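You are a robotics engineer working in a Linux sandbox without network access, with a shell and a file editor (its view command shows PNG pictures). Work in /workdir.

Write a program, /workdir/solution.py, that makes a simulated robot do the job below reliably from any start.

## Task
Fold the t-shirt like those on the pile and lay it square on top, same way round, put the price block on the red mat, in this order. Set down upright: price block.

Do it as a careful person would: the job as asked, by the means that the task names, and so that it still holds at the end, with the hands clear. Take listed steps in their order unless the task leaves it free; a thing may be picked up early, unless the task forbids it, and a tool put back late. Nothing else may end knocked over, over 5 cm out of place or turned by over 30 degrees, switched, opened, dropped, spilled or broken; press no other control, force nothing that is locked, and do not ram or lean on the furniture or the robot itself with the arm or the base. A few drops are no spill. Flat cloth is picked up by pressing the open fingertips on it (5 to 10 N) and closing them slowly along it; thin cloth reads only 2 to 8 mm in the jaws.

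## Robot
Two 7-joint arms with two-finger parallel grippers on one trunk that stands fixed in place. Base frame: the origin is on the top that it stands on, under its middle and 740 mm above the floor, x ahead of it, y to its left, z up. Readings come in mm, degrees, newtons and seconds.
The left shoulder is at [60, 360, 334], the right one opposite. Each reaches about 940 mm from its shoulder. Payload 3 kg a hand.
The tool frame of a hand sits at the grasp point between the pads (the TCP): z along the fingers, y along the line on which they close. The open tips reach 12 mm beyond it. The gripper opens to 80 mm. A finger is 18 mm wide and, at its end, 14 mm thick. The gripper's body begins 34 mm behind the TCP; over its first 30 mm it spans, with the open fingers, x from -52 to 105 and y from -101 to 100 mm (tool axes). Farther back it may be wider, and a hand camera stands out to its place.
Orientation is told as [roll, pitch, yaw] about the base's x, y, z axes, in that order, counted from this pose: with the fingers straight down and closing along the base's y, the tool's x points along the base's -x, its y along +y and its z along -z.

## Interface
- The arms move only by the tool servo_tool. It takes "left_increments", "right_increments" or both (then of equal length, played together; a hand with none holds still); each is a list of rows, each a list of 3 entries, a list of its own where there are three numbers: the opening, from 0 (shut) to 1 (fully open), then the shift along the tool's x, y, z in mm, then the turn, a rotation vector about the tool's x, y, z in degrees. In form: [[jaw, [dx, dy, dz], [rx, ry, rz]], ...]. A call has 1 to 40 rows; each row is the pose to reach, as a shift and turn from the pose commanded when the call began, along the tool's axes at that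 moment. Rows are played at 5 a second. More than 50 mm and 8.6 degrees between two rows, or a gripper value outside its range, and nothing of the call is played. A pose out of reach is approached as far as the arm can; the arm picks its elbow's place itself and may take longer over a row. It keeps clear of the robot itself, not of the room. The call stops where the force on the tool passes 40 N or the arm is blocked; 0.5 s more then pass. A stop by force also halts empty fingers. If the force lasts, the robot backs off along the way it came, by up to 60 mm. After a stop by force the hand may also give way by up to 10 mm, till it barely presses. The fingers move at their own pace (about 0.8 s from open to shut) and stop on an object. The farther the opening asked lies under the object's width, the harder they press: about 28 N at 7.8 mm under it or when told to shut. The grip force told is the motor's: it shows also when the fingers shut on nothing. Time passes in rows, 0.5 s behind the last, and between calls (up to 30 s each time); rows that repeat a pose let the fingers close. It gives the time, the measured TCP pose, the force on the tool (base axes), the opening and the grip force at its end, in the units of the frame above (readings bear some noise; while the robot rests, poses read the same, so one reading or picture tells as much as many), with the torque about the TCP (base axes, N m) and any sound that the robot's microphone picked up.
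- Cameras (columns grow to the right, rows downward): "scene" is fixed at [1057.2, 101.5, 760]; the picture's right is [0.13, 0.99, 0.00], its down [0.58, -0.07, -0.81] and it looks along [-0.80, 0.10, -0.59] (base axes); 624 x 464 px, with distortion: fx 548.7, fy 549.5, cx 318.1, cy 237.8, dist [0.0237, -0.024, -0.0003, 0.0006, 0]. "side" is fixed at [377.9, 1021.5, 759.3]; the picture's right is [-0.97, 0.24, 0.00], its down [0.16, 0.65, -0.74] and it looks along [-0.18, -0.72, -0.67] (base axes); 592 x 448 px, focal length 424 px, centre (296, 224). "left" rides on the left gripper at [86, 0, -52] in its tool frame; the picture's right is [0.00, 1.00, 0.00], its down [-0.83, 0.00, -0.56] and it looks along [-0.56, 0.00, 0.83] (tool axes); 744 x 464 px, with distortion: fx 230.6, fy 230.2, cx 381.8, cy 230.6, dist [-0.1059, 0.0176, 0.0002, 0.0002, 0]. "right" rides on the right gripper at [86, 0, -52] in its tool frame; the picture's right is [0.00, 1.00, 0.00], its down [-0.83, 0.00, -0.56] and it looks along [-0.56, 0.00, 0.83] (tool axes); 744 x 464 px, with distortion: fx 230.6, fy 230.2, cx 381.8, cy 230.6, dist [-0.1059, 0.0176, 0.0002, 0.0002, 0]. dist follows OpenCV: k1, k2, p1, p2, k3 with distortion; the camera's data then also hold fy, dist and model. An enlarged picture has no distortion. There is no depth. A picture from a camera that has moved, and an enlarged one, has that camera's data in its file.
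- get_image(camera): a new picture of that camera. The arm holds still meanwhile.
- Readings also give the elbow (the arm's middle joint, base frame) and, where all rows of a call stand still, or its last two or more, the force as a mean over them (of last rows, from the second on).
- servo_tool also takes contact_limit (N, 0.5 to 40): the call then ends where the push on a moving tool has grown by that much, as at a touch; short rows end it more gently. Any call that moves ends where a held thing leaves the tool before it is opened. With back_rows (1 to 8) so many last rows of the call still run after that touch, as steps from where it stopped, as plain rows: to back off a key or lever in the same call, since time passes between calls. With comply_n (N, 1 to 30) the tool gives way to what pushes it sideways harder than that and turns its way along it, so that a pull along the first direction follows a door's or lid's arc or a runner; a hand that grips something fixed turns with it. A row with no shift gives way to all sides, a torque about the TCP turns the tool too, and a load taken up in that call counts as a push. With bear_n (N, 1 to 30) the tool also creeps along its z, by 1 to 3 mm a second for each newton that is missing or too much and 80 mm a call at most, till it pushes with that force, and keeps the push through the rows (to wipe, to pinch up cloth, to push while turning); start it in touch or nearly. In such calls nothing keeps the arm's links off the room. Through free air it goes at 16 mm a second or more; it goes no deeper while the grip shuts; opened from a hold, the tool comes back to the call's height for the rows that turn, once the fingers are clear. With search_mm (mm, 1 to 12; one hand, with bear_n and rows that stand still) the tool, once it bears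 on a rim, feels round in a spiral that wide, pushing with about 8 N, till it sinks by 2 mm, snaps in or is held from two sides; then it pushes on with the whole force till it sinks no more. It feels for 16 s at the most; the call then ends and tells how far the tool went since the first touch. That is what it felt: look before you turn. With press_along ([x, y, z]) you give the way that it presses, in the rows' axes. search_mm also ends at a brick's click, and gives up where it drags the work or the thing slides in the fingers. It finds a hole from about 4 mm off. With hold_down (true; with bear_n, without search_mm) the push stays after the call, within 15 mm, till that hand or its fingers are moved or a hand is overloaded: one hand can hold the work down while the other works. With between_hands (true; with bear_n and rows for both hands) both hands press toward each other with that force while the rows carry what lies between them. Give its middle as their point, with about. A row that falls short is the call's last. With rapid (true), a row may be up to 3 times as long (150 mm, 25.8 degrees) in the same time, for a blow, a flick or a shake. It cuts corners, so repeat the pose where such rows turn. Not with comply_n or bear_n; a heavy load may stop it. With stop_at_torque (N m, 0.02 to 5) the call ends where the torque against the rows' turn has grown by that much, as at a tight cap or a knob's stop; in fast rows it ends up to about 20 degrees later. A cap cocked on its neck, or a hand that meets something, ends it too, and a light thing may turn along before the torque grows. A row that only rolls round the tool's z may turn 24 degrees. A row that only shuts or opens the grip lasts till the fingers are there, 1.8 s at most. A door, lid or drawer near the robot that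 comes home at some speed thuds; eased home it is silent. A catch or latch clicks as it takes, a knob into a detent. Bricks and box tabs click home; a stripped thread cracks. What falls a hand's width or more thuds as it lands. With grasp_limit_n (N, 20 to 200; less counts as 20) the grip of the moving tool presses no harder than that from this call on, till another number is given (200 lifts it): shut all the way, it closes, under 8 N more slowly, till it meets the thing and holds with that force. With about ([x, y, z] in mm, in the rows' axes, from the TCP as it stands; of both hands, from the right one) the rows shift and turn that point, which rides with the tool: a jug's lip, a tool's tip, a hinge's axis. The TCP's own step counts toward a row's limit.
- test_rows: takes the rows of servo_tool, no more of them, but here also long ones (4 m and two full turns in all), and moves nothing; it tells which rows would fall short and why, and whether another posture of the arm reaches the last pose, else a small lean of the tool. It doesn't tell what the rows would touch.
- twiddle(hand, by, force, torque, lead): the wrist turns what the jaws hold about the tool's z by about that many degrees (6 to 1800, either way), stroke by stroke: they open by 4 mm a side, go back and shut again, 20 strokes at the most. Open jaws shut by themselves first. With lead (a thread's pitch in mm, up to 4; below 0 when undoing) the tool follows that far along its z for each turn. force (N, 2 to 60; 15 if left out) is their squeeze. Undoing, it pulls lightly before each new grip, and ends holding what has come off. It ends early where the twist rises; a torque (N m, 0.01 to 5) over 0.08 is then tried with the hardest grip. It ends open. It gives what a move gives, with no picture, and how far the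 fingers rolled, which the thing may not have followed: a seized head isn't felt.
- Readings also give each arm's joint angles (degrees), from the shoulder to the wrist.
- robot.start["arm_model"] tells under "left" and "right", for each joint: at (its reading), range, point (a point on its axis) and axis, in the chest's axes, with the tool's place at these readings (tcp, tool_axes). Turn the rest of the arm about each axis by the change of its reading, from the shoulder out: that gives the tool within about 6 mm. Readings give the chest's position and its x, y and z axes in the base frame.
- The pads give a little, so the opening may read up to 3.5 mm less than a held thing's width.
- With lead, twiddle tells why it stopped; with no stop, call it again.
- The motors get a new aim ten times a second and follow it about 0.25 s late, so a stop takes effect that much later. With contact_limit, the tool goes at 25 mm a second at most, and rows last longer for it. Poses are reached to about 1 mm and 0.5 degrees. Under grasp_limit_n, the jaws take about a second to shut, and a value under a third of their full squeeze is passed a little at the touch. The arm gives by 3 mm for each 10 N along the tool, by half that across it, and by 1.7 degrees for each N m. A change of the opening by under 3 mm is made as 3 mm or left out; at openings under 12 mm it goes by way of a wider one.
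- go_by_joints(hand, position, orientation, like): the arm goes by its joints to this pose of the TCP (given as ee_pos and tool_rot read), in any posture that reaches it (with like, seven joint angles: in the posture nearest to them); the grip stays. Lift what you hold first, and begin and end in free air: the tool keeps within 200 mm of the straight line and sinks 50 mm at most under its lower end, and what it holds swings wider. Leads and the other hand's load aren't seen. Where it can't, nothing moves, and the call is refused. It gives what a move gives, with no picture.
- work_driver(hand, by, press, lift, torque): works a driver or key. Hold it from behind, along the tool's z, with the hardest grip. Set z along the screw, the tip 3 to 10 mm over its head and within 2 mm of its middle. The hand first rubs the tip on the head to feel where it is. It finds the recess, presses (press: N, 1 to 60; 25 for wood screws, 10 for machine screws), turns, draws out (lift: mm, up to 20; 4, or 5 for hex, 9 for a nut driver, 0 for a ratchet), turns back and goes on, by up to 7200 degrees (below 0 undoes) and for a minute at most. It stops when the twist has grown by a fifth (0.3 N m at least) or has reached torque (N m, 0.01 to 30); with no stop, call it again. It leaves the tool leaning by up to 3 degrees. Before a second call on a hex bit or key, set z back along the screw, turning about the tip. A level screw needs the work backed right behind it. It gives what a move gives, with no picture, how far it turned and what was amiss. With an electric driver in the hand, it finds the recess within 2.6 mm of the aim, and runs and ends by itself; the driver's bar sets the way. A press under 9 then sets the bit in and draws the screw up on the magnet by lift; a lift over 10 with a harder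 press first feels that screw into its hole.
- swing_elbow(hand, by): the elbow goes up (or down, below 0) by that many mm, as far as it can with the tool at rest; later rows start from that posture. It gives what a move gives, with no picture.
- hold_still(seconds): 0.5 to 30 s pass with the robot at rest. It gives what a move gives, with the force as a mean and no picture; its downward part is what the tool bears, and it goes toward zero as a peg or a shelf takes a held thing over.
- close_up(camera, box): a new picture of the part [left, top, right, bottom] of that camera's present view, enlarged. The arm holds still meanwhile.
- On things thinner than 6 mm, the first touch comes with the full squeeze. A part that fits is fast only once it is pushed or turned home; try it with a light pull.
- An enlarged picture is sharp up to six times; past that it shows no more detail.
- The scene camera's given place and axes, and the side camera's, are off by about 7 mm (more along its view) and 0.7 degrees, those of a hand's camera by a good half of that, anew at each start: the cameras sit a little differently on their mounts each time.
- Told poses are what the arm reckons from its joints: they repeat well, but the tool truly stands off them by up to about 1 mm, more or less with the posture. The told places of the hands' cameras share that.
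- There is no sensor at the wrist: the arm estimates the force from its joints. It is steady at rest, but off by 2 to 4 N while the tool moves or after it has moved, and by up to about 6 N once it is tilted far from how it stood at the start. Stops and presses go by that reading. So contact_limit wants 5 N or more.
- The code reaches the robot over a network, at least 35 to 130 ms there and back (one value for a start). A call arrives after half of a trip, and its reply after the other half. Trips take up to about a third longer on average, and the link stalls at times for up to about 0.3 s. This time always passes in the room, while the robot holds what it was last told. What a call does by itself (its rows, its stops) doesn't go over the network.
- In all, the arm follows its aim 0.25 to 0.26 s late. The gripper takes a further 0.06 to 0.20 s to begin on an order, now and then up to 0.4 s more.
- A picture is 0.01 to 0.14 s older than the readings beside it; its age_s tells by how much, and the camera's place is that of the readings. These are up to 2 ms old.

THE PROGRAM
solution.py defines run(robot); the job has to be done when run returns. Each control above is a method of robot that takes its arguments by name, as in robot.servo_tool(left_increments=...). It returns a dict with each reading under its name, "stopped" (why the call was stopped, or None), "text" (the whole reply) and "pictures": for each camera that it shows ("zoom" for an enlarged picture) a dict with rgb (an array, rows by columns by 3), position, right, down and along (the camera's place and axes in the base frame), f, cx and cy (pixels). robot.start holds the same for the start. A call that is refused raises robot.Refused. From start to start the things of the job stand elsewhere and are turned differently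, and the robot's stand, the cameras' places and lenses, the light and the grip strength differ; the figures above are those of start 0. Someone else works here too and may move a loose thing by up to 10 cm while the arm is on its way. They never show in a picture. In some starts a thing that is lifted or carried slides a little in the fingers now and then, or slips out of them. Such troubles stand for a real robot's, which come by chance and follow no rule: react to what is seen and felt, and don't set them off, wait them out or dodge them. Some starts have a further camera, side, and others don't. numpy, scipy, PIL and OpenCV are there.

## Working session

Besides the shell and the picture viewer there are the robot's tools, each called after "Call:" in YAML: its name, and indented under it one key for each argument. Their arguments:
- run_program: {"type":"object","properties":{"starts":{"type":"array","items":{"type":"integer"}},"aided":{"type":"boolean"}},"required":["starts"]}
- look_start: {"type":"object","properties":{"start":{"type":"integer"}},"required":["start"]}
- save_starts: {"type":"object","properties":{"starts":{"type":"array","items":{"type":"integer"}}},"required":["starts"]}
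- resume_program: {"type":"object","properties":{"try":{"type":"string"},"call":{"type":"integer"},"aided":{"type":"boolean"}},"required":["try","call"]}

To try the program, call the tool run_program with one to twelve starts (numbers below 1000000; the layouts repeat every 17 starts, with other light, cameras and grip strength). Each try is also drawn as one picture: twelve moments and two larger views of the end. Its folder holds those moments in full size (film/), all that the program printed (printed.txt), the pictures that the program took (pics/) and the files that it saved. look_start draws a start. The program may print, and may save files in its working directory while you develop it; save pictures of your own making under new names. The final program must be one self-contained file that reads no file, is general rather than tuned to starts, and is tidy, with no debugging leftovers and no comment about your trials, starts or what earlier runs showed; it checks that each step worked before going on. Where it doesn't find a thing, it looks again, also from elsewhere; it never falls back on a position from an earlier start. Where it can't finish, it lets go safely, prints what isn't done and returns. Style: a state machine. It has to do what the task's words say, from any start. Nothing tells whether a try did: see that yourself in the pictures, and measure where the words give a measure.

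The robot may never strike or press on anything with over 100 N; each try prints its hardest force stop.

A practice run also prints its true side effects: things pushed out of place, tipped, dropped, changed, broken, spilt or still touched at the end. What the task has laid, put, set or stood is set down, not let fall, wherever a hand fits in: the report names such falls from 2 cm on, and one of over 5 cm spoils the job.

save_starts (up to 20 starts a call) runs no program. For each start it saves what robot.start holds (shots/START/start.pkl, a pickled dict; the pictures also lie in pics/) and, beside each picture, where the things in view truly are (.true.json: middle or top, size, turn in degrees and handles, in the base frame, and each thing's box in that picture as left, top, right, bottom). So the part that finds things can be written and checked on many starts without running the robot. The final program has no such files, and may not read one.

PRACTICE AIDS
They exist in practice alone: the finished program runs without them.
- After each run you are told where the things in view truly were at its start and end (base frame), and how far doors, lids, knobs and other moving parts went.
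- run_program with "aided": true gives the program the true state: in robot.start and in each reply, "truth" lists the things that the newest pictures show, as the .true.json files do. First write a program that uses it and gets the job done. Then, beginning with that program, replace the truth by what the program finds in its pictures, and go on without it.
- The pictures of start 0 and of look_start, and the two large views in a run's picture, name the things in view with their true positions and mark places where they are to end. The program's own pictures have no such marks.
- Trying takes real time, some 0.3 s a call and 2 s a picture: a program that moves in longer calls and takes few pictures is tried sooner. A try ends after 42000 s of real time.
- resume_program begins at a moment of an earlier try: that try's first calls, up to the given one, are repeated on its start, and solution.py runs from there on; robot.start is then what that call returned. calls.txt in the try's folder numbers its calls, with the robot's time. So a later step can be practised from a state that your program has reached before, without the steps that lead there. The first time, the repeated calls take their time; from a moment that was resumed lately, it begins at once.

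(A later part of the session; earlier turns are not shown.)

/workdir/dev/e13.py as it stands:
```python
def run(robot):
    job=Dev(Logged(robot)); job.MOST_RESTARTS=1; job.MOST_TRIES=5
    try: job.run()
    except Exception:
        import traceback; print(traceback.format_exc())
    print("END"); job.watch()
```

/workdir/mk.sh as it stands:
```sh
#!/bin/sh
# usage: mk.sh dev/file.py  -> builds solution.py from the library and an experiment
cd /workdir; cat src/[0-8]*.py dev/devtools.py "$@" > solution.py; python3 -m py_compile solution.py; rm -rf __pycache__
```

```bash
cd /workdir && cat src/00_head.py src/10_arm.py src/20_body.py
```

```text
"""Fold a crumpled t-shirt, lay it on the pile, then put the price block on the red mat.

Lengths are in mm and angles in degrees, in the robot's base frame, unless said otherwise.
"""
import collections
import itertools

import cv2
import numpy as np
from scipy import ndimage, optimize
from scipy.spatial.transform import Rotation

HANDS = ("left", "right")
SIDE = {"left": 1, "right": -1}
OTHER = {"left": "right", "right": "left"}
UP = np.array([0.0, 0.0, 1.0])
POINTING_DOWN = np.diag([-1.0, 1.0, -1.0])
FINGERTIP = 12.0

SHIRT_WIDTH, SHIRT_LENGTH = 315.0, 425.0
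FOLDED_WIDTH, FOLDED_LENGTH = 189.0, 229.0
TABLE_SIDES = (-730.0, 900.0)
BLOCK_SIZE = (56.0, 28.0, 36.0)
MAT_SIZE = (100.0, 70.0, 3.0)


class Setback(Exception):
    """A step did not work out; the state machine decides how to go on."""


class Missed(Setback):
    """A grip took nothing, and all lies as it did."""


def unit(v):
    v = np.asarray(v, float)
    return v / (np.linalg.norm(v) + 1e-12)


def heading(v):
    return float(np.degrees(np.arctan2(v[1], v[0])))


def direction(angle):
    return np.array([np.cos(np.radians(angle)), np.sin(np.radians(angle))])


def leftward(v):
    return np.array([-v[1], v[0]])


def wrap(angle, period=360.0):
    return (angle + period / 2) % period - period / 2


def at(xy, z):
    return np.array([xy[0], xy[1], z], float)


def turn(axis, angle):
    return Rotation.from_rotvec(unit(axis) * np.radians(angle)).as_matrix()


def tool(yaw, pitch=0.0, roll=0.0):
    """Tool axes. The camera faces `yaw`; a positive pitch swings the fingers back, toward its mount."""
    return Rotation.from_euler("xyz", [roll, pitch, yaw], degrees=True).as_matrix() @ POINTING_DOWN


def jaws_along_x(side, tilt=0.0, swing=0.0, yaw=0.0):
    """Tool axes that close along x, with the camera mounted on `side` (+1 is left).

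    `tilt` turns the fingers toward the robot, `swing` turns them to the left between the pads.
    """
    return turn(UP, yaw) @ turn([0, 1, 0], tilt) @ turn([1, 0, 0], swing) @ tool(-90 * side)


def tool_angles(axes):
    return Rotation.from_matrix(axes @ POINTING_DOWN).as_euler("xyz", degrees=True)


# ---------------------------------------------------------------------------- arm model

class Arm:
    """Kinematics and a sphere model of one arm; all methods take a batch of postures."""

    def __init__(self, model, chest, chest_axes):
        frame = np.array(chest_axes, float).T
        self.zero = np.array(model["at"], float)
        self.low, self.high = np.array(model["range"], float).T
        self.points = np.array(model["point"]) @ frame.T + chest
        self.axes = np.array([unit(a) for a in model["axis"]]) @ frame.T
        self.tcp = frame @ model["tcp"] + chest
        self.tool_axes = Rotation.from_matrix(frame @ np.array(model["tool_axes"]).T).as_matrix()
        self.cross = np.array([np.cross(np.eye(3), a) for a in self.axes])
        self.base = self.points[0, :2]
        self._place_spheres()

    def _place_spheres(self):
        p, a = self.points, self.axes
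        upper = p[2] - p[1]
        fore = a[4] * ((p[4] - p[3]) @ a[4])

        def in_tool(x, y, z):
            return self.tcp + self.tool_axes @ [x, y, z]

        spheres = [(0, at(self.base, 60), 76), (0, at(self.base - [55, 0], 20), 88), (0, at(self.base, 140), 66),
                   (1, at(self.base, 220), 72), (1, p[1] + 55 * a[1], 68), (1, p[1] - 55 * a[1], 68),
                   (2, p[1] + 0.35 * upper, 68), (2, p[1] + 0.6 * upper, 60), (3, p[1] + 0.85 * upper, 62),
                   (3, p[3] + 48 * a[3], 60), (3, p[3] - 48 * a[3], 60),
                   (4, p[4] - 0.85 * fore, 62), (4, p[4] - 0.65 * fore, 58), (5, p[4] - 0.45 * fore, 66)]
        for s in (-1, 1):
            spheres += [(5, p[4] - 0.22 * fore + s * 45 * a[5], 48), (5, p[4] + s * 42 * a[5], 56)]
        spheres += [(6, in_tool(0, 0, -245), 50), (6, in_tool(0, 0, -190), 50), (7, in_tool(0, 0, -130), 62)]
        self.first_hand_sphere = len(spheres)
        spheres += [(7, in_tool(0, y, -66), 34) for y in (-78, -40, 0, 40, 78)]
        spheres += [(7, in_tool(-35, 0, -55), 22), (7, in_tool(50, 0, -62), 18), (7, in_tool(88, 0, -54), 20),
                    (7, in_tool(0, 0, -18), 17)]
        self.link = np.array([s[0] for s in spheres])
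        self.centres = np.array([s[1] for s in spheres])
        self.radii = np.array([s[2] for s in spheres], float)

    def _links(self, q):
        angle = np.radians(q - self.zero)[:, :, None, None]
        spin = np.eye(3) + np.sin(angle) * self.cross + (1 - np.cos(angle)) * (self.cross @ self.cross)
        shift = self.points - np.einsum("njab,jb->nja", spin, self.points)
        rot, pos = np.empty((len(q), 8, 3, 3)), np.zeros((len(q), 8, 3))
        rot[:, 0] = np.eye(3)
        for j in range(7):
            pos[:, j + 1] = pos[:, j] + np.einsum("nab,nb->na", rot[:, j], shift[:, j])
            rot[:, j + 1] = rot[:, j] @ spin[:, j]
        return rot, pos

    def pose(self, q):
        rot, pos = self._links(q)
        return rot[:, 7] @ self.tcp + pos[:, 7], rot[:, 7] @ self.tool_axes

    def spheres(self, q):
        rot, pos = self._links(q)
        return np.einsum("nsab,sb->nsa", rot[:, self.link], self.centres) + pos[:, self.link]

    def step(self, q, position, axes, limit=25.0):
        """One least-squares step toward a pose, as the servo takes it; also gives the miss before it."""
        rot, pos = self._links(q)
        tcp = rot[:, 7] @ self.tcp + pos[:, 7]
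        joint_axes = np.einsum("njab,jb->nja", rot[:, :7], self.axes)
        joint_points = np.einsum("njab,jb->nja", rot[:, :7], self.points) + pos[:, :7]
        jac = np.concatenate([np.cross(joint_axes, tcp[:, None] - joint_points) / 300, joint_axes], 2)
        twist = Rotation.from_matrix(axes @ (rot[:, 7] @ self.tool_axes).transpose(0, 2, 1)).as_rotvec()
        error = np.concatenate([(position - tcp) / 300, twist], 1)
        gram = jac.transpose(0, 2, 1) @ jac + 1e-4 * np.eye(6)
        dq = np.degrees(jac @ np.linalg.solve(gram, error[:, :, None]))[:, :, 0]
        dq *= np.minimum(1, limit / (np.abs(dq).max(1, keepdims=True) + 1e-9))
        return np.clip(q + dq, self.low, self.high), 300 * np.linalg.norm(error, axis=1)

    def seeds(self, position):
        """Postures from which to search for a pose: the elbow up, and swung to either side."""
        sign = np.sign(self.axes[0, 2])
        bearing = sign * heading(position[:2] - self.base)
        return np.array([[bearing + swing, -15, -swing, 135, wrist, 55, -45] for swing, wrist in
                         ((0, 0), (-30, 0), (30, 0), (-60, 0), (60, 0), (-30, 70), (30, -70))], float)

    def solve(self, q, position, axes):
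        """Postures that reach the poses, found from the postures q, and by how much they miss."""
        q = np.clip(q, self.low, self.high)
        now = self.pose(q)[1]
        local = now.transpose(0, 2, 1) @ axes
        roll = np.degrees(np.arctan2(local[:, 1, 0] - local[:, 0, 1], local[:, 0, 0] + local[:, 1, 1]))
        middle = (self.low[6] + self.high[6]) / 2
        q[:, 6] = middle + wrap(q[:, 6] + roll * np.sign(self.axes[6] @ self.tool_axes[:, 2]) - middle)
        for _ in range(14):
            q, miss = self.step(q, position, axes)
        return q, miss

    def follow(self, q, positions, axes):
        """Postures along paths of poses (batch by row), and the worst miss on each."""
        postures = []
        for k in range(positions.shape[1]):
            q, _ = self.step(q, positions[:, k], axes[:, k])
            q, _ = self.step(q, positions[:, k], axes[:, k])
            postures.append(q)
        postures = np.stack(postures, 1)
        reached = self.pose(postures.reshape(-1, 7))[0].reshape(positions.shape)
        return postures, np.linalg.norm(reached - positions, axis=2).max(1)


def distances(a, b):
    """Between all points of two sets, for a batch of such pairs."""
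    square = (a ** 2).sum(2)[:, :, None] + (b ** 2).sum(2)[:, None] - 2 * a @ b.transpose(0, 2, 1)
    return np.sqrt(np.maximum(square, 0))


class Room:
    """Clearances of the arms from themselves, the trunk, the walls, the table and the pile."""

    TRUNK = np.array([[0, 0, 15, 46], [25, 0, 80, 32], [-20, 0, 80, 36], [-75, 0, 80, 36]]
                     + [[-0.22 * z, 0, z, 22] for z in range(120, 1000, 40)], float)

    def __init__(self, arms):
        self.arms = arms
        self.back_wall = -200.0
        self.side_walls = [TABLE_SIDES[0], 1100.0]
        self.pile, self.pile_top = None, 0.0
        self.front_edge = np.inf

    def clearance(self, hand, q):
        """Least free distance of each posture; near a joint's limit, a degree counts as 3 mm."""
        arm = self.arms[hand]
        centres, radii = arm.spheres(q), arm.radii
        moving, wrist = arm.link >= 2, arm.link >= 5
        c, r = centres[:, moving], radii[moving]
        gaps = [(distances(c, self.TRUNK[None, :, :3]) - r[:, None] - self.TRUNK[:, 3]).min((1, 2)),
                (c[:, :, 0] - r).min(1) - self.back_wall,
                (c[:, :, 1] - r).min(1) - self.side_walls[0],
                self.side_walls[1] - (c[:, :, 1] + r).max(1),
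                3 * (np.hypot(np.maximum(c[:, :-1, 0] - self.front_edge, 0), np.maximum(c[:, :-1, 2], 0)) - r[:-1]).min(1),
                3 * np.minimum(q - arm.low, arm.high - q).min(1)]
        foot = arm.link <= 1
        gaps.append((distances(centres[:, wrist], centres[:, foot]) - radii[wrist, None] - radii[foot]).min((1, 2)))
        if self.pile is not None:
            outside = np.dstack([np.abs(self.pile.local(c[:, :, :2])) - [FOLDED_LENGTH / 2, FOLDED_WIDTH / 2],
                                 c[:, :, 2] - self.pile_top])
            gaps.append(2 * (np.linalg.norm(np.maximum(outside, 0), axis=2) - r).min(1))
        return np.min(gaps, 0)

    def between(self, q):
        """Least free distance between the two arms, beyond the margin that the robot itself keeps."""
        left, right = self.arms["left"], self.arms["right"]
        a, b = left.spheres(q["left"]), right.spheres(q["right"])
        return (distances(a, b) - left.radii[:, None] - right.radii).min((1, 2)) - 20


# ---------------------------------------------------------------------------- motion

class Way:
    """A waypoint of one hand. What is left out stays as it was; `step` is the travel per row."""

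    def __init__(self, position=None, axes=None, jaw=None, step=45.0, rows=1):
        self.position = None if position is None else np.array(position, float)
        self.axes, self.jaw, self.step, self.rows = axes, jaw, step, rows


def filled(ways, position, axes, jaw):
    """The waypoints with nothing left out."""
    full = []
    for way in ways:
        position = position if way.position is None else way.position
        axes = axes if way.axes is None else way.axes
        jaw = jaw if way.jaw is None else way.jaw
        full.append(Way(position, axes, jaw, way.step, way.rows))
    return full


def rows_needed(a, b, step=None, spin=7.5):
    angle = np.degrees(Rotation.from_matrix(a.axes.T @ b.axes).magnitude())
    return int(np.ceil(max(np.linalg.norm(b.position - a.position) / (step or b.step), angle / spin, 1)))


def sampled(ways, counts):
    """Positions, axes and openings of the rows that lead through the waypoints, from the first on."""
    positions, axes, jaws = [], [], []
    for a, b, count in zip(ways, ways[1:], counts):
        share = np.arange(1, count + 1)[:, None] / count
        twist = Rotation.from_matrix(a.axes.T @ b.axes).as_rotvec()
        positions.append(a.position + share * (b.position - a.position))
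        axes.append(a.axes @ Rotation.from_rotvec(share * twist).as_matrix())
        jaws += [b.jaw] * count
    return np.concatenate(positions), np.concatenate(axes), jaws


class Plan:
    """For each hand that takes part: the option chosen, its waypoints and the postures along them."""

    def __init__(self, option, ways, postures, clearance):
        self.option, self.ways, self.postures, self.clearance = option, ways, postures, clearance

    def part(self, first, last=None):
        return {hand: ways[first:last] for hand, ways in self.ways.items()}


class Body:
    """The robot's two arms: readings, planned moves and pictures."""

    AMPLE, TIGHTEST = 35.0, -14.0

    def __init__(self, robot):
        self.robot = robot
        self.reading = dict(robot.start)
        chest = np.array(self.reading["chest position"], float)
        self.arms = {h: Arm(robot.start["arm_model"][h], chest, self.reading["chest axes"]) for h in HANDS}
        self.room = Room(self.arms)
        self.jaw = {h: 1.0 if self.gap(h) > 20 else 0.0 for h in HANDS}
        self.aim = {h: None for h in HANDS}

    def position(self, hand):
        return np.array(self.reading[hand + "_ee_pos"], float)

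    def axes(self, hand):
        roll, pitch, yaw = self.reading[hand + "_tool_rot"]
        return tool(yaw, pitch, roll)

    def posture(self, hand):
        return np.array(self.reading[hand + "_joint angles"], float)

    def gap(self, hand):
        return self.reading[hand + "_finger_gap"]

    def grip(self, hand):
        return self.reading[hand + "_grip_force"]

    def force(self, hand):
        return np.array(self.reading[hand + "_contact_force"], float)

    def here(self, hand):
        """The pose last commanded; after a stop, the measured one."""
        position, axes = self.aim[hand] or (self.position(hand), self.axes(hand))
        return Way(position, axes, self.jaw[hand])

    def call(self, control, **arguments):
        reply = getattr(self.robot, control)(**arguments)
        self.reading.update(reply)
        return reply

    def holds(self, hand):
        return self.jaw[hand] == 0 and 0.6 < self.gap(hand) < 65

    def wait(self, seconds):
        self.call("hold_still", seconds=seconds)

    def move(self, ways, may_stop=False, **options):
        """Plays the hands' waypoints in step with each other. Tells whether they were played to the end."""
        length = max(len(w) for w in ways.values())
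        full = {}
        for hand, given in ways.items():
            now = self.here(hand)
            full[hand] = [now] + filled(list(given) + [Way()] * (length - len(given)), now.position, now.axes, now.jaw)
        counts = [max(max(rows_needed(w[k], w[k + 1]), w[k + 1].rows) for w in full.values()) for k in range(length)]
        paths = {hand: sampled(w, counts) for hand, w in full.items()}
        for first in range(0, sum(counts), 40):
            rows = {}
            for hand, (positions, axes, jaws) in paths.items():
                now, part = self.here(hand), slice(first, first + 40)
                shifts = (positions[part] - now.position) @ now.axes
                turns = Rotation.from_matrix(now.axes.T @ axes[part]).as_rotvec(degrees=True)
                rows[hand + "_increments"] = [[float(j), s.tolist(), t.tolist()]
                                              for j, s, t in zip(jaws[part], shifts, turns)]
                self.aim[hand], self.jaw[hand] = (positions[part][-1], axes[part][-1]), jaws[part][-1]
            stopped = self.call("servo_tool", **rows, **options)["stopped"]
            if "bear_n" not in options and max(np.linalg.norm(self.aim[h][0] - self.position(h)) for h in paths) > 15:
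                stopped = stopped or "a hand fell short of its pose"
            if stopped or "bear_n" in options:
                self.aim.update(dict.fromkeys(paths))
            if stopped and not may_stop:
                raise Setback(stopped)
            if stopped:
                return False
        return True

    def spin_by(self, hand, angle, rows):
        """Turns a tool that points down about the vertical, in longer rows than other turns may take."""
        now = self.here(hand)
        sense = now.axes[2, 2]
        shares = list(np.arange(1, rows + 1) / rows) + [1.0] * 4
        increments = [[float(now.jaw), [0, 0, 0], [0, 0, float(np.sign(sense) * angle * share)]] for share in shares]
        self.aim[hand] = None
        stopped = self.call("servo_tool", **{hand + "_increments": increments})["stopped"]
        if stopped:
            raise Setback(stopped)

    def plan(self, options, costs=None, placed=()):
        """Picks, for each hand, the list of waypoints and the posture that keep clearest.

        Hands in `placed` go on from where they are; the others begin at their first waypoint in any posture.
        A hand that takes no part is reckoned to be at rest, unless it holds something or the others are placed.
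        """
        full = {}
        for hand, lists in options.items():
            now = self.here(hand)
            full[hand] = [filled(([now] if hand in placed else ways[:1]) + list(ways), now.position, now.axes, now.jaw)
                          for ways in lists]
        everything = [ways for lists in full.values() for ways in lists]
        counts = [max(rows_needed(w[k], w[k + 1], 40.0, 15.0) for w in everything) for k in range(len(everything[0]) - 1)]
        ranked = {}
        for hand in HANDS:
            if hand in full:
                ranked[hand] = self._rank(hand, full[hand], counts, (costs or {}).get(hand), hand in placed)
            else:
                still = self.posture(hand) if placed or self.holds(hand) else self.rest_posture(hand)
                ranked[hand] = [(0.0, self.AMPLE, None, np.tile(still, (sum(counts), 1)))]
        best = None
        for pair in itertools.product(*ranked.values()):
            cost = sum(entry[0] for entry in pair)
            if best is not None and min(entry[1] for entry in pair) - cost <= best[0]:
                continue
            clear = min(self.room.between({h: e[3] for h, e in zip(HANDS, pair)}).min(), *(e[1] for e in pair))
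            if best is None or clear - cost > best[0]:
                best = (clear - cost, clear, dict(zip(HANDS, pair)))
        chosen = {hand: best[2][hand] for hand in options}
        plan = Plan({h: e[2] for h, e in chosen.items()}, {h: options[h][e[2]] for h, e in chosen.items()},
                    {h: e[3] for h, e in chosen.items()}, best[1])
        explain(self, "", plan)
        if plan.clearance < self.TIGHTEST:
            raise Setback("the arms have no room for the move")
        return plan

    def _rank(self, hand, lists, counts, costs, placed):
        arm = self.arms[hand]
        paths = [sampled(ways, counts) for ways in lists]
        seeds = self.posture(hand)[None] if placed else arm.seeds(lists[0][0].position)
        index = np.repeat(np.arange(len(lists)), len(seeds))
        positions, axes = np.array([p[0] for p in paths])[index], np.array([p[1] for p in paths])[index]
        q = np.tile(seeds, (len(lists), 1))
        if not placed:
            q, _ = arm.solve(q, positions[:, 0], axes[:, 0])
        postures, miss = arm.follow(q, positions, axes)
        clear = self.room.clearance(hand, postures.reshape(-1, 7)).reshape(len(index), -1).min(1)
        jerk = np.abs(np.diff(postures, axis=1)).max((1, 2), initial=0.0)
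        clear = np.minimum(clear, self.AMPLE) - np.where(miss > 3, 50 + miss, 0) - 2 * np.maximum(jerk - 18, 0)
        cost = 0.02 * np.abs(postures[:, 0] - self.posture(hand)).max(1)
        if costs is not None:
            cost = cost + np.array(costs, float)[index]
        return [(cost[i], clear[i], index[i], postures[i]) for i in np.argsort(cost - clear)[:24]]

    def _sweep(self, hand, a, b, other, floor, apart):
        """By how much the way by the joints between two postures is tighter than it has to be."""
        q = np.linspace(a, b, 16)
        clear = np.minimum(self.room.clearance(hand, q), 2 * (self.arms[hand].pose(q)[0][:, 2] - floor) + self.AMPLE)
        return min(clear.min() - np.clip(min(clear[0], clear[-1]), 0, 20),
                   self.room.between({hand: q, OTHER[hand]: other[None]}).min() - apart)

    def _route(self, hand, now, goal, other, apart):
        """The postures that lead from one to another with the most room, and the margin that they leave."""
        arm = self.arms[hand]
        if np.abs(goal - now).max() < 1.5:
            return 0.0, []
        ends = arm.pose(np.array([now, goal]))[0]
        floor = min(ends[:, 2].min(), 130)
        best = (self._sweep(hand, now, goal, other, floor, apart), [goal])
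        if best[0] > -6:
            return best
        lifted = [arm.solve(q[None].copy(), at(p + 60 * unit(at(p[:2] - arm.base, 0)), max(p[2] + 100, 280)),
                            arm.pose(q[None])[1])[0][0] for q, p in zip((now, goal), ends)]
        rest = self.rest_posture(hand)
        for stops in ([lifted[0]], [lifted[1]], lifted, [rest], [lifted[0], rest, lifted[1]]):
            chain = [now] + stops + [goal]
            margin = min(self._sweep(hand, a, b, other, floor, apart) for a, b in zip(chain, chain[1:]))
            if margin > best[0]:
                best = (margin, stops + [goal])
            if margin > -6:
                break
        return best

    def rest_posture(self, hand):
        """The arm straight ahead of its own base, the hand high and clear of the middle."""
        arm = self.arms[hand]
        position = at(arm.base + [400, 0], 360)
        return arm.solve(arm.seeds(position)[:1], position, tool(0))[0][0]

    def _legs(self, goals, roundabout):
        """Moves of one arm at a time that lead to the goals, in an order that leaves the arms room."""
        now = {h: self.posture(h) for h in HANDS}
        apart = min(25, *(self.room.between({h: q.get(h, now[h])[None] for h in HANDS})[0] for q in (now, goals)))
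        orders = [[(a, goals.get(a)), (b, goals.get(b))] for a, b in (HANDS, HANDS[::-1])]
        orders += [[(b, self.rest_posture(b))] + order for order, b in zip(orders, HANDS[::-1])]
        orders += [[(a, self.rest_posture(a))] + order for order, a in zip(orders[2:], HANDS)]
        best = None
        for order in orders[4 if roundabout else 0:]:
            postures, margin, legs = dict(now), 0.0, []
            for hand, goal in order:
                if goal is not None and (hand in goals or not self.holds(hand)):
                    room, stops = self._route(hand, postures[hand], goal, postures[OTHER[hand]], apart)
                    postures[hand], margin, legs = goal, min(margin, room), legs + [(hand, q) for q in stops]
            if best is None or margin > best[0]:
                best = (margin, legs)
            if margin > -6:
                break
        return best[1]

    def travel(self, goals, roundabout=False):
        """Takes arms by their joints to postures; where the robot finds no way, by way of rest."""
        for hand, q in self._legs(goals, roundabout):
            position, axes = (value[0] for value in self.arms[hand].pose(q[None]))
            self.aim[hand] = None
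            try:
                stopped = self.call("go_by_joints", hand=hand, position=position.tolist(),
                                    orientation=tool_angles(axes).tolist(), like=q.tolist())["stopped"]
            except self.robot.Refused as refusal:
                print("REFUSED", refusal, hand, self.posture(hand), q)
                if not roundabout:
                    return self.travel(goals, True)
                stopped = not self.move({hand: [Way(position, axes)]}, may_stop=True)
            if stopped:
                raise Setback("the %s arm was stopped on its way" % hand)

    def rest(self, *hands):
        self.travel({hand: self.rest_posture(hand) for hand in hands})

    def begin(self, plan):
        """Takes the plan's hands to its start; an empty hand that has no part in it goes to rest."""
        goals = {hand: self.rest_posture(hand) for hand in HANDS if not self.holds(hand)}
        self.travel({**goals, **{hand: postures[0] for hand, postures in plan.postures.items()}})
```

```bash
cd /workdir && cat src/30_picture.py src/40_find.py
```

```text
# ---------------------------------------------------------------------------- pictures

class Picture:
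    """A picture with its camera's geometry. `grey` is the colour of the table top in this camera."""

    def __init__(self, data, grey=None):
        self.rgb = np.asarray(data["rgb"], np.float32)
        self.position = np.array(data["position"], float)
        self.frame = np.array([data["right"], data["down"], data["along"]], float)
        self.focal = np.array([data["f"], data.get("fy", data["f"])])
        self.centre = np.array([data["cx"], data["cy"]])
        self.dist = np.array(data.get("dist", np.zeros(5)), float)
        self.grey = self._table_colour() if grey is None else grey

    def _table_colour(self):
        points = Grid((60, 400), (-700, 800), 10).points(0)
        colours = self.sample(self.rgb, points)[self.sees(points)]
        if len(colours) < 50:
            colours = self.rgb.reshape(-1, 3)[::50]
        spread = np.ptp(colours, axis=1) / (colours.sum(1) + 1)
        return np.median(colours[spread <= np.percentile(spread, 60)], axis=0) + 1

    def project(self, points):
        """Pixels of points; those behind the camera or far off its axis land outside the picture."""
        local = (np.asarray(points, float) - self.position) @ self.frame.T
        depth = np.maximum(local[..., 2], 1e-3)
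        x, y = local[..., 0] / depth, local[..., 1] / depth
        r2 = x * x + y * y
        k1, k2, p1, p2, k3 = self.dist
        scale = 1 + r2 * (k1 + r2 * (k2 + r2 * k3))
        bent = np.stack([x * scale + 2 * p1 * x * y + p2 * (r2 + 2 * x * x),
                         y * scale + p1 * (r2 + 2 * y * y) + 2 * p2 * x * y], -1)
        widest = 1.5 * ((self.centre / self.focal) ** 2).sum()
        return np.where((r2 < widest)[..., None], bent * self.focal + self.centre, -1e4)

    def sees(self, points):
        pixels = self.project(points)
        return ((pixels > 1) & (pixels < np.array(self.rgb.shape[1::-1]) - 2)).all(-1)

    def sample(self, image, points):
        """The values that an image of the picture's size has at a 2-D array of points in the room."""
        pixels = self.project(points).astype(np.float32)
        return cv2.remap(np.asarray(image, np.float32), pixels[..., 0], pixels[..., 1], cv2.INTER_LINEAR)

    def colours(self, points=None):
        return Colours((self.rgb if points is None else self.sample(self.rgb, points)) / self.grey)


class Colours:
    """Sorts the pixels of a white-balanced image by colour; the table top has a brightness of 1."""

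    def __init__(self, image):
        image = cv2.GaussianBlur(image.astype(np.float32), (0, 0), 0.7)
        self.brightness = image.mean(2)
        r, g, b = np.moveaxis(image / (image.sum(2, keepdims=True) + 0.06), 2, 0)
        hue = (g - b) / np.maximum(r - b, 0.01)
        self.yellow = (r - b > 0.2) & (hue > 0.54) & (hue < 0.76)
        self.wood = (r - b > 0.12) & (hue > 0.33) & (hue <= 0.54)
        self.tan = (r - b > 0.1) & (hue > 0.33) & (hue < 0.8)
        self.red = (r - b > 0.2) & (hue <= 0.33)
        self.blue = (b - r > 0.055) & (g - r > 0.03) & (self.brightness > 0.3)
        self.print = self.red | self.blue
        self.cloth = self.yellow | self.print | (self.wood & grown(self.red, 3))


class Grid:
    """A raster of a level rectangle: rows run along x, columns along y."""

    def __init__(self, x_range, y_range, cell=2.0):
        self.origin, self.cell = np.array([x_range[0], y_range[0]], float), cell
        self.xy = np.stack(np.meshgrid(np.arange(*x_range, cell), np.arange(*y_range, cell), indexing="ij"), -1)

    def points(self, z):
        return np.dstack([self.xy, np.full(self.xy.shape[:2], float(z))])

    def outline(self, mask):
        contours = cv2.findContours(mask.astype(np.uint8), cv2.RETR_EXTERNAL, cv2.CHAIN_APPROX_NONE)[0]
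        return self.origin + self.cell * max(contours, key=len)[:, 0, ::-1]

    def lookup(self, mask, xy):
        index = np.round((np.asarray(xy) - self.origin) / self.cell).astype(int)
        inside = ((index >= 0) & (index < mask.shape)).all(-1)
        index = np.clip(index, 0, np.array(mask.shape) - 1)
        return mask[index[..., 0], index[..., 1]] * inside


def disc(radius):
    return cv2.getStructuringElement(cv2.MORPH_ELLIPSE, (2 * int(radius) + 1,) * 2)


def grown(mask, radius):
    return cv2.dilate(mask.astype(np.uint8), disc(radius)) > 0


def opened(mask, radius):
    return cv2.morphologyEx(mask.astype(np.uint8), cv2.MORPH_OPEN, disc(radius)) > 0


def closed(mask, radius):
    return cv2.morphologyEx(mask.astype(np.uint8), cv2.MORPH_CLOSE, disc(radius)) > 0


def pieces(mask, least=1):
    """The connected pieces of a mask, the largest first."""
    labels, count = ndimage.label(mask)
    sizes = np.bincount(labels.ravel(), minlength=count + 1)[1:]
    return [labels == k + 1 for k in np.argsort(-sizes) if sizes[k] >= least]


# ---------------------------------------------------------------------------- finding things in pictures

class Box:
    """A rectangle seen from above: `along` is the direction of its length."""

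    def __init__(self, points, angle):
        self.angle, self.along = angle, direction(angle)
        self.across = leftward(self.along)
        local = points @ np.array([self.along, self.across]).T
        low, high = local.min(0), local.max(0)
        self.length, self.width = high - low
        self.centre = (low + high) / 2 @ np.array([self.along, self.across])

    @classmethod
    def narrowest(cls, points, near=0.0, span=90.0):
        hull = cv2.convexHull(points.astype(np.float32))[:, 0].astype(float)
        return min((cls(hull, near + step) for step in np.arange(-span, span, 0.5)), key=lambda box: box.width)

    def point(self, along, across=0.0):
        return self.centre + along * self.along + across * self.across

    def local(self, xy):
        return (np.asarray(xy) - self.centre) @ np.array([self.along, self.across]).T


class Patch:
    """One connected piece of a colour on a level raster."""

    def __init__(self, grid, mask):
        self.grid, self.mask = grid, ndimage.binary_fill_holes(mask)
        self.outline = grid.outline(self.mask)
        self.centre = grid.xy[self.mask].mean(0)
        self.area = self.mask.sum() * grid.cell ** 2

    def covers(self, xy):
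        return self.grid.lookup(self.mask, xy)

    def fullness(self, radius):
        """For each point of the outline, the share of a disc round it that the patch covers."""
        kernel = disc(radius / self.grid.cell).astype(np.float32)
        share = cv2.filter2D(self.mask.astype(np.float32), -1, kernel / kernel.sum(), borderType=cv2.BORDER_CONSTANT)
        return self.grid.lookup(share, self.outline)


class Overhead:
    """A picture from above, laid on the level plane at height z."""

    def __init__(self, picture, z, front_edge, cell=2.0):
        reach = min(0.9 * (picture.position[2] - z), 460)
        x, y = picture.position[:2]
        self.grid = Grid((max(x - reach, -120), min(x + reach, front_edge + 70)), (y - reach, y + reach), cell)
        self.colours = picture.colours(self.grid.points(z))

    def patches(self, mask, least, most=np.inf):
        found = [Patch(self.grid, piece) for piece in pieces(mask, least / self.grid.cell ** 2)]
        return [patch for patch in found if patch.area <= most]

    def red_patches(self):
        """The red patches as two lists: suns printed on a shirt, and those that lie by themselves."""
        suns, others = [], []
        for patch in self.patches(opened(self.colours.red, 3 / self.grid.cell), 600):
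            ring = grown(patch.mask, 12 / self.grid.cell) & ~grown(patch.mask, 5 / self.grid.cell)
            (suns if self.colours.yellow[ring].mean() > 0.45 else others).append(patch)
        return suns, others

    def garments(self):
        mask = self.colours.cloth
        for patch in self.red_patches()[1]:
            mask = mask & ~grown(patch.mask, 5 / self.grid.cell)
        return self.patches(closed(opened(mask, 1), 5 / self.grid.cell), 12000)

    def prints(self):
        """For each print that shows: the middle of its sun and the rectangle round its waves."""
        found = []
        for sun in self.red_patches()[0]:
            waves = self.grid.xy[opened(self.colours.blue, 1) & (np.linalg.norm(self.grid.xy - sun.centre, axis=2) < 115)]
            if len(waves) * self.grid.cell ** 2 > 500:
                found.append((sun, Box.narrowest(waves, heading(waves.mean(0) - sun.centre) + 90, 20)))
        return found


def find_slab(picture, front_edge, base, near=None):
    """A pressed shirt of the pile that lies at height `base`, told by its flat and whole print."""
    slabs = [Slab(sun.centre - Slab.SUN * direction(waves.angle - 90), waves.angle - 90, base)
             for sun, waves in Overhead(picture, base + Slab.THICKNESS, front_edge).prints()
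             if 1600 < sun.area < 2600 and 112 < waves.length < 140 and 44 < waves.width < 70]
    return next((slab for slab in slabs if near is None or np.linalg.norm(slab.centre - near) < 130), None)


def find_shirt(picture, front_edge, slabs, z):
    """The largest garment that is none of the given pressed shirts."""
    view = Overhead(picture, z, front_edge)
    for garment in view.garments():
        if not any(garment.covers(slab.centre) or np.linalg.norm(garment.centre - slab.centre) < 130 for slab in slabs):
            garment.view = view
            garment.sun = next((sun for sun in view.red_patches()[0] if garment.covers(sun.centre)), None)
            return garment
    return None


def find_mat(picture, front_edge):
    area = MAT_SIZE[0] * MAT_SIZE[1]
    for patch in Overhead(picture, MAT_SIZE[2], front_edge, cell=1.0).red_patches()[1]:
        if 0.45 * area < patch.area < 1.4 * area:
            return Box.narrowest(patch.outline)
    return None


def find_block(picture, front_edge):
    """The top of the upright price block."""
    view = Overhead(picture, BLOCK_SIZE[2], front_edge, cell=1.0)
    x, y = np.moveaxis(view.grid.xy, 2, 0)
    mask = view.colours.tan & (x < front_edge + 10) & (y > TABLE_SIDES[0]) & (y < TABLE_SIDES[1])
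    for patch in view.garments():
        mask &= ~grown(patch.mask, 4)
    boxes = []
    for patch in view.patches(closed(opened(mask, 3), 3), 600, 4500):
        lit = view.colours.brightness > 0.72 * np.percentile(view.colours.brightness[patch.mask], 80)
        boxes += [Box.narrowest(top.outline) for top in view.patches(opened(patch.mask & lit, 3), 500)[:1]]
    boxes = [box for box in boxes if 40 < box.length < 80 and 14 < box.width < 50]
    return min(boxes, key=lambda box: np.hypot(box.length - BLOCK_SIZE[0], box.width - BLOCK_SIZE[1]), default=None)


def find_front_edge(picture):
    """The x at which the table top meets its wooden rim, in a picture taken from beyond it."""
    grid = Grid((300, 700), picture.position[1] + np.array([-200, 200]), 1.0)
    share = picture.colours(grid.points(0)).wood.mean(1)
    if share.max() < 0.4:
        return None
    return float(grid.xy[np.argmax(share > 0.5 * share.max()), 0, 0])


def carved(pictures, grid, heights):
    """The cells of a stack of rasters that show as cloth in every picture which has them in view."""
    masks = [ndimage.binary_fill_holes(closed(picture.colours().cloth, 2)) for picture in pictures]
    solid = []
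    for z in heights:
        points = grid.points(z)
        seen = np.array([picture.sees(points) for picture in pictures])
        cloth = np.array([picture.sample(mask, points) > 0.4 for picture, mask in zip(pictures, masks)])
        solid.append((cloth | ~seen).all(0) & (seen.sum(0) >= 2))
    return np.array(solid)


def summits(values, places, apart):
    """Indices of the local minima of `values`, the lowest first."""
    order, found = np.argsort(values), []
    for i in order:
        if not np.isfinite(values[i]):
            break
        near = np.linalg.norm(places - places[i], axis=1) < apart
        if values[i] <= values[near].min() and not near[found].any():
            found.append(i)
    return found


def find_lobes(shirt):
    """The three ends that stick out most from a heap, as (tip, outward direction); the loneliest first."""
    tips = shirt.outline[summits(shirt.fullness(60), shirt.outline, 50)[:3]]
    lobes = []
    for tip in tips:
        near = shirt.mask & (np.linalg.norm(shirt.grid.xy - tip, axis=2) < 70)
        lobes.append((tip, unit(tip - shirt.grid.xy[near].mean(0))))
    return sorted(lobes, key=lambda lobe: -np.linalg.norm(tips - lobe[0], axis=1).sum())


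def find_hanging_tips(pictures, holder):
    """The lowest points of a shirt that hangs from `holder`, the lowest first."""
    grid = Grid(holder[0] + np.array([-150, 150]), holder[1] + np.array([-150, 150]), 3.0)
    heights = np.arange(max(holder[2] - 580, 80), holder[2] - 220, 3.0)
    solid = ndimage.binary_opening(carved(pictures, grid, heights), np.ones((2, 2, 2)))
    bottom = np.where(solid.any(0), heights[solid.argmax(0)], np.inf)
    places, levels = grid.xy[np.isfinite(bottom)], bottom[np.isfinite(bottom)]
    tips = []
    for i in summits(levels, places, 28):
        end = (np.linalg.norm(places - places[i], axis=1) < 28) & (levels < levels[i] + 10)
        tips.append(at(places[end].mean(0), levels[i]))
    return [tip for tip in tips if tip[2] < tips[0][2] + 70]


def hangs_open(picture, middle):
    """Whether a shirt's body hangs down between two hands; `middle` is the point midway between them."""
    x, y = np.meshgrid(np.arange(-45, 46, 10), np.arange(-70, 71, 14))
    points = middle + np.dstack([x, y, np.full(x.shape, -230)])
    return (picture.sample(picture.colours().cloth, points) > 0.5).any(1).mean() > 0.55


def find_hem(shirt, facing=180.0):
    """The two ends of the longest straight stretch of the outline that faces a heading, the left one first."""
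    outline, best = shirt.outline, (0, None)
    for angle in facing + np.arange(-40.0, 40.5, 1.0):
        outward = direction(angle)
        depth, along = outline @ outward, outline @ leftward(outward)
        span = np.unique(np.round(along[depth > depth.max() - 14] / 6))
        if len(span) > best[0]:
            best = (len(span), outward)
    outward = best[1]
    sideways = leftward(outward) * np.sign(leftward(outward)[1])
    band = outline[outline @ outward > (outline @ outward).max() - 50]
    return [band[np.argmax(band @ (outward + side * sideways))] for side in (1, -1)], 6 * best[0]


class Layout:
    """A shirt that lies lengthwise with its hem toward the robot, measured from the middle of the hem."""

    def __init__(self, shirt):
        self.shirt = shirt
        points = shirt.grid.xy[shirt.mask]
        self.hem, self.along = np.array([points[:, 0].min(), shirt.centre[1]]), np.array([1.0, 0.0])
        self.across = leftward(self.along)
        stations = np.arange(45.0, 215.0, 6.0)
        for _ in range(3):
            middle = [(self.reach(1, a) - self.reach(-1, a)) / 2 for a in stations]
            slope, offset = np.polyfit(stations, middle, 1)
            self.hem = self.hem + offset * self.across
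            self.along = unit(self.along + slope * self.across)
            self.across = leftward(self.along)
            inner = np.abs((points - self.hem) @ self.across) < 60
            self.hem = self.hem + np.percentile((points[inner] - self.hem) @ self.along, 0.5) * self.along
        self.widths = np.array([self.reach(1, a) + self.reach(-1, a) for a in stations])
        self.length = ((points - self.hem) @ self.along).max()

    def point(self, along, across=0.0):
        return self.hem + along * self.along + across * self.across

    def reach(self, side, along):
        """How far the cloth reaches from the middle line to one side."""
        steps = np.arange(0.0, 280.0, 1.0)
        covered = self.shirt.covers(self.point(along) + side * steps[:, None] * self.across)
        return steps[covered].max(initial=0.0)


class Packet(Box):
    """A folded shirt seen from above: `along` runs from the collar to the fold."""

    def __init__(self, shirt):
        super().__init__(shirt.outline, Box.narrowest(shirt.outline, 0.0, 20.0).angle)
        local = self.local(shirt.grid.xy[shirt.mask])
        self.fullness = shirt.area / (self.length * self.width)
        self.sides = np.percentile(local[:, 1], [2, 98]) + [-3.6, 3.6]
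        self.sun = None if shirt.sun is None else self.local(shirt.sun.centre)
        self.sun_area = 0.0 if shirt.sun is None else shirt.sun.area
        light = shirt.view.colours.brightness
        plain = ~grown(~shirt.mask | ~shirt.view.colours.yellow, 3)
        self.creased = np.mean(light[plain] < 0.8 * cv2.morphologyEx(light, cv2.MORPH_CLOSE, disc(7))[plain])
```

```bash
cd /workdir && ./mk.sh dev/e13.py && wc -l solution.py && nproc
```

```text
1641 solution.py
2
```

Call:
run_program:
  starts: [0,1,2,3,4,5,7,8]
  aided: true

```text
start 0: the program ran to its end; ended at 386 s after 197 calls; force stops 0; side effects: shop tee is still touched; picture: runs/031_start0/film.png
truly, at the start (base frame, mm): yellow t-shirt middle [233.0, -87.0, 26.0], its own corners (two of the hem, then the upper outer ends) [[215.0, -82.0, 1.0], [254.0, -136.0, 1.0], [279.0, -170.0, 5.0], [161.0, -20.0, 1.0]], the middle of its top edge [244.0, -201.0, 1.0], 24% lying open; price block middle [302.0, 683.0, 18.0], turned -17.0 degrees; red mat top [347.0, 515.0, 3.0], turned 90.0 degrees
truly, at the end (base frame, mm): yellow t-shirt middle [54.0, 559.0, 74.0], its own corners (two of the hem, then the upper outer ends) [[17.0, 529.0, 72.0], [-3.0, 584.0, 77.0], [-12.0, 524.0, 66.0], [-28.0, 556.0, 61.0]], the middle of its top edge [-50.0, 543.0, 37.0], 25% lying open; price block middle [382.0, 743.0, 18.0], turned -18.0 degrees; red mat top [347.0, 515.0, 3.0], turned 90.0 degrees; folded yellow t-shirt middle [91.0, 570.0, 52.0], turned 102.0 degrees; folded yellow t-shirt middle [84.0, 571.0, 31.0], turned 104.0 degrees; folded yellow t-shirt middle [80.0, 563.0, 10.0], turned 101.0 degrees

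start 1: the program ran to its end; ended at 221 s after 138 calls; force stops 0; side effects: shop tee is still touched; picture: runs/031_start1/film.png
truly, at the start (base frame, mm): yellow t-shirt middle [241.0, 34.0, 26.0], its own corners (two of the hem, then the upper outer ends) [[223.0, 40.0, 1.0], [257.0, -17.0, 1.0], [280.0, -53.0, 5.0], [174.0, 107.0, 1.0]], the middle of its top edge [242.0, -81.0, 1.0], 24% lying open; price block middle [311.0, 762.0, 18.0], turned -114.0 degrees; red mat top [347.0, 565.0, 3.0], turned 90.0 degrees; folded yellow t-shirt middle [192.0, 558.0, 52.0], turned 96.0 degrees; folded yellow t-shirt middle [185.0, 559.0, 31.0], turned 97.0 degrees; folded yellow t-shirt middle [180.0, 554.0, 10.0], turned 94.0 degrees
truly, at the end (base frame, mm): yellow t-shirt middle [367.0, -124.0, 433.0], its own corners (two of the hem, then the upper outer ends) [[352.0, -138.0, 689.0], [363.0, -199.0, 482.0], [395.0, -190.0, 239.0], [327.0, -156.0, 358.0]], the middle of its top edge [400.0, -126.0, 265.0], 10% lying open; price block middle [311.0, 762.0, 18.0], turned -114.0 degrees; red mat top [347.0, 565.0, 3.0], turned 90.0 degrees

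start 2: the program ran to its end; ended at 211 s after 116 calls; force stops 1, the hardest at 53 N; side effects: none; picture: runs/031_start2/film.png
truly, at the start (base frame, mm): yellow t-shirt middle [146.0, 8.0, 26.0], its own corners (two of the hem, then the upper outer ends) [[132.0, 21.0, 1.0], [140.0, -46.0, 1.0], [146.0, -87.0, 5.0], [115.0, 102.0, 1.0]], the middle of its top edge [100.0, -98.0, 1.0], 24% lying open; price block middle [277.0, 688.0, 18.0], turned -33.0 degrees; red mat top [347.0, 565.0, 3.0], turned 90.0 degrees; folded yellow t-shirt middle [64.0, 597.0, 52.0], turned 91.0 degrees; folded yellow t-shirt middle [58.0, 603.0, 31.0], turned 92.0 degrees; folded yellow t-shirt middle [55.0, 599.0, 10.0], turned 89.0 degrees
truly, at the end (base frame, mm): yellow t-shirt middle [331.0, 75.0, 15.0], its own corners (two of the hem, then the upper outer ends) [[367.0, -105.0, 21.0], [415.0, -1.0, 2.0], [434.0, 217.0, 8.0], [166.0, 65.0, 3.0]], the middle of its top edge [362.0, 205.0, 2.0], 42% lying open; price block middle [277.0, 688.0, 18.0], turned -33.0 degrees; red mat top [347.0, 565.0, 3.0], turned 90.0 degrees

start 3: the program ran to its end; ended at 440 s after 239 calls; force stops 0; side effects: none; picture: runs/031_start3/film.png
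truly, at the start (base frame, mm): yellow t-shirt middle [176.0, -32.0, 26.0], its own corners (two of the hem, then the upper outer ends) [[159.0, -24.0, 1.0], [189.0, -83.0, 1.0], [208.0, -121.0, 5.0], [114.0, 46.0, 1.0]], the middle of its top edge [169.0, -146.0, 1.0], 24% lying open; price block middle [372.0, 685.0, 18.0], turned 116.0 degrees; red mat top [347.0, 565.0, 3.0], turned 90.0 degrees; folded yellow t-shirt middle [167.0, 654.0, 52.0], turned 109.0 degrees; folded yellow t-shirt middle [161.0, 661.0, 31.0], turned 110.0 degrees; folded yellow t-shirt middle [158.0, 651.0, 10.0], turned 108.0 degrees
truly, at the end (base frame, mm): yellow t-shirt middle [178.0, 653.0, 77.0], its own corners (two of the hem, then the upper outer ends) [[137.0, 625.0, 65.0], [117.0, 670.0, 82.0], [103.0, 631.0, 66.0], [128.0, 611.0, 68.0]], the middle of its top edge [68.0, 618.0, 64.0], 27% lying open; price block middle [377.0, 468.0, 18.0], turned 87.0 degrees; red mat top [347.0, 565.0, 3.0], turned 90.0 degrees; folded yellow t-shirt middle [172.0, 655.0, 52.0], turned 111.0 degrees; folded yellow t-shirt middle [160.0, 660.0, 31.0], turned 110.0 degrees; folded yellow t-shirt middle [155.0, 650.0, 10.0], turned 108.0 degrees

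start 4: the program ran to its end; ended at 345 s after 167 calls; force stops 0; side effects: none; picture: runs/031_start4/film.png
truly, at the start (base frame, mm): yellow t-shirt middle [179.0, -6.0, 26.0], its own corners (two of the hem, then the upper outer ends) [[160.0, -4.0, 1.0], [207.0, -52.0, 1.0], [237.0, -81.0, 5.0], [97.0, 49.0, 1.0]], the middle of its top edge [207.0, -118.0, 1.0], 24% lying open; price block middle [309.0, 718.0, 18.0], turned -155.0 degrees; red mat top [347.0, 515.0, 3.0], turned 90.0 degrees; folded yellow t-shirt middle [109.0, 561.0, 52.0], turned 71.0 degrees; folded yellow t-shirt middle [109.0, 570.0, 31.0], turned 72.0 degrees; folded yellow t-shirt middle [102.0, 565.0, 10.0], turned 70.0 degrees
truly, at the end (base frame, mm): yellow t-shirt middle [317.0, 37.0, 13.0], its own corners (two of the hem, then the upper outer ends) [[157.0, -74.0, 2.0], [204.0, 193.0, 2.0], [361.0, 226.0, 1.0], [393.0, -178.0, 17.0]], the middle of its top edge [342.0, 47.0, 2.0], 56% lying open; price block middle [309.0, 718.0, 18.0], turned -155.0 degrees; red mat top [347.0, 515.0, 3.0], turned 90.0 degrees

start 5: the program ran to its end; ended at 351 s after 164 calls; force stops 0; side effects: shop tees tipped; shop tees was pushed out of place; shop tees is still touched; picture: runs/031_start5/film.png
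truly, at the start (base frame, mm): yellow t-shirt middle [248.0, -52.0, 26.0], its own corners (two of the hem, then the upper outer ends) [[229.0, -50.0, 1.0], [277.0, -96.0, 1.0], [308.0, -125.0, 5.0], [164.0, 1.0, 1.0]], the middle of its top edge [280.0, -162.0, 1.0], 24% lying open; price block middle [399.0, 756.0, 18.0], turned -127.0 degrees; red mat top [397.0, 565.0, 3.0], turned 90.0 degrees; folded yellow t-shirt middle [177.0, 574.0, 52.0], turned 108.0 degrees; folded yellow t-shirt middle [171.0, 579.0, 31.0], turned 109.0 degrees; folded yellow t-shirt middle [167.0, 570.0, 10.0], turned 106.0 degrees
truly, at the end (base frame, mm): yellow t-shirt middle [431.0, 229.0, 77.0], its own corners (two of the hem, then the upper outer ends) [[401.0, 214.0, 45.0], [398.0, 249.0, 42.0], [388.0, 244.0, 36.0], [394.0, 261.0, 30.0]], the middle of its top edge [334.0, 232.0, 2.0], 23% lying open; price block middle [399.0, 756.0, 18.0], turned -127.0 degrees; red mat top [397.0, 565.0, 3.0], turned 90.0 degrees; folded yellow t-shirt middle [471.0, 234.0, 77.0], turned 87.0 degrees

start 7: the program ran to its end; ended at 350 s after 171 calls; force stops 0; side effects: none; picture: runs/031_start7/film.png
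truly, at the start (base frame, mm): yellow t-shirt middle [258.0, -45.0, 26.0], its own corners (two of the hem, then the upper outer ends) [[239.0, -45.0, 1.0], [290.0, -88.0, 1.0], [322.0, -115.0, 5.0], [171.0, 3.0, 1.0]], the middle of its top edge [296.0, -154.0, 1.0], 24% lying open; price block middle [326.0, 578.0, 18.0], turned 95.0 degrees; red mat top [397.0, 515.0, 3.0], turned 90.0 degrees; folded yellow t-shirt middle [136.0, 565.0, 52.0], turned 68.0 degrees; folded yellow t-shirt middle [137.0, 572.0, 31.0], turned 69.0 degrees; folded yellow t-shirt middle [130.0, 566.0, 10.0], turned 66.0 degrees
truly, at the end (base frame, mm): yellow t-shirt middle [115.0, 575.0, 76.0], its own corners (two of the hem, then the upper outer ends) [[47.0, 570.0, 69.0], [57.0, 632.0, 69.0], [50.0, 587.0, 68.0], [75.0, 573.0, 74.0]], the middle of its top edge [28.0, 607.0, 49.0], 26% lying open; price block middle [326.0, 578.0, 18.0], turned 95.0 degrees; red mat top [397.0, 515.0, 3.0], turned 90.0 degrees; folded yellow t-shirt middle [138.0, 564.0, 52.0], turned 69.0 degrees; folded yellow t-shirt middle [129.0, 575.0, 31.0], turned 69.0 degrees; folded yellow t-shirt middle [122.0, 569.0, 10.0], turned 67.0 degrees

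start 8: the program ran to its end; ended at 462 s after 238 calls; force stops 0; side effects: none; picture: runs/031_start8/film.png
truly, at the start (base frame, mm): yellow t-shirt middle [254.0, -52.0, 26.0], its own corners (two of the hem, then the upper outer ends) [[236.0, -47.0, 1.0], [276.0, -101.0, 1.0], [302.0, -134.0, 5.0], [180.0, 14.0, 1.0]], the middle of its top edge [268.0, -166.0, 1.0], 24% lying open; price block middle [396.0, 600.0, 18.0], turned 73.0 degrees; red mat top [397.0, 465.0, 3.0], turned 90.0 degrees; folded yellow t-shirt middle [212.0, 546.0, 52.0], turned 87.0 degrees; folded yellow t-shirt middle [208.0, 555.0, 31.0], turned 88.0 degrees; folded yellow t-shirt middle [203.0, 551.0, 10.0], turned 85.0 degrees
truly, at the end (base frame, mm): yellow t-shirt middle [212.0, 545.0, 77.0], its own corners (two of the hem, then the upper outer ends) [[126.0, 523.0, 73.0], [192.0, 583.0, 77.0], [147.0, 541.0, 87.0], [175.0, 581.0, 82.0]], the middle of its top edge [123.0, 548.0, 64.0], 25% lying open; price block middle [398.0, 466.0, 21.0], turned 17.0 degrees; red mat top [397.0, 465.0, 3.0], turned 90.0 degrees; folded yellow t-shirt middle [211.0, 550.0, 52.0], turned 88.0 degrees; folded yellow t-shirt middle [206.0, 554.0, 31.0], turned 88.0 degrees; folded yellow t-shirt middle [201.0, 551.0, 10.0], turned 86.0 degrees
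```

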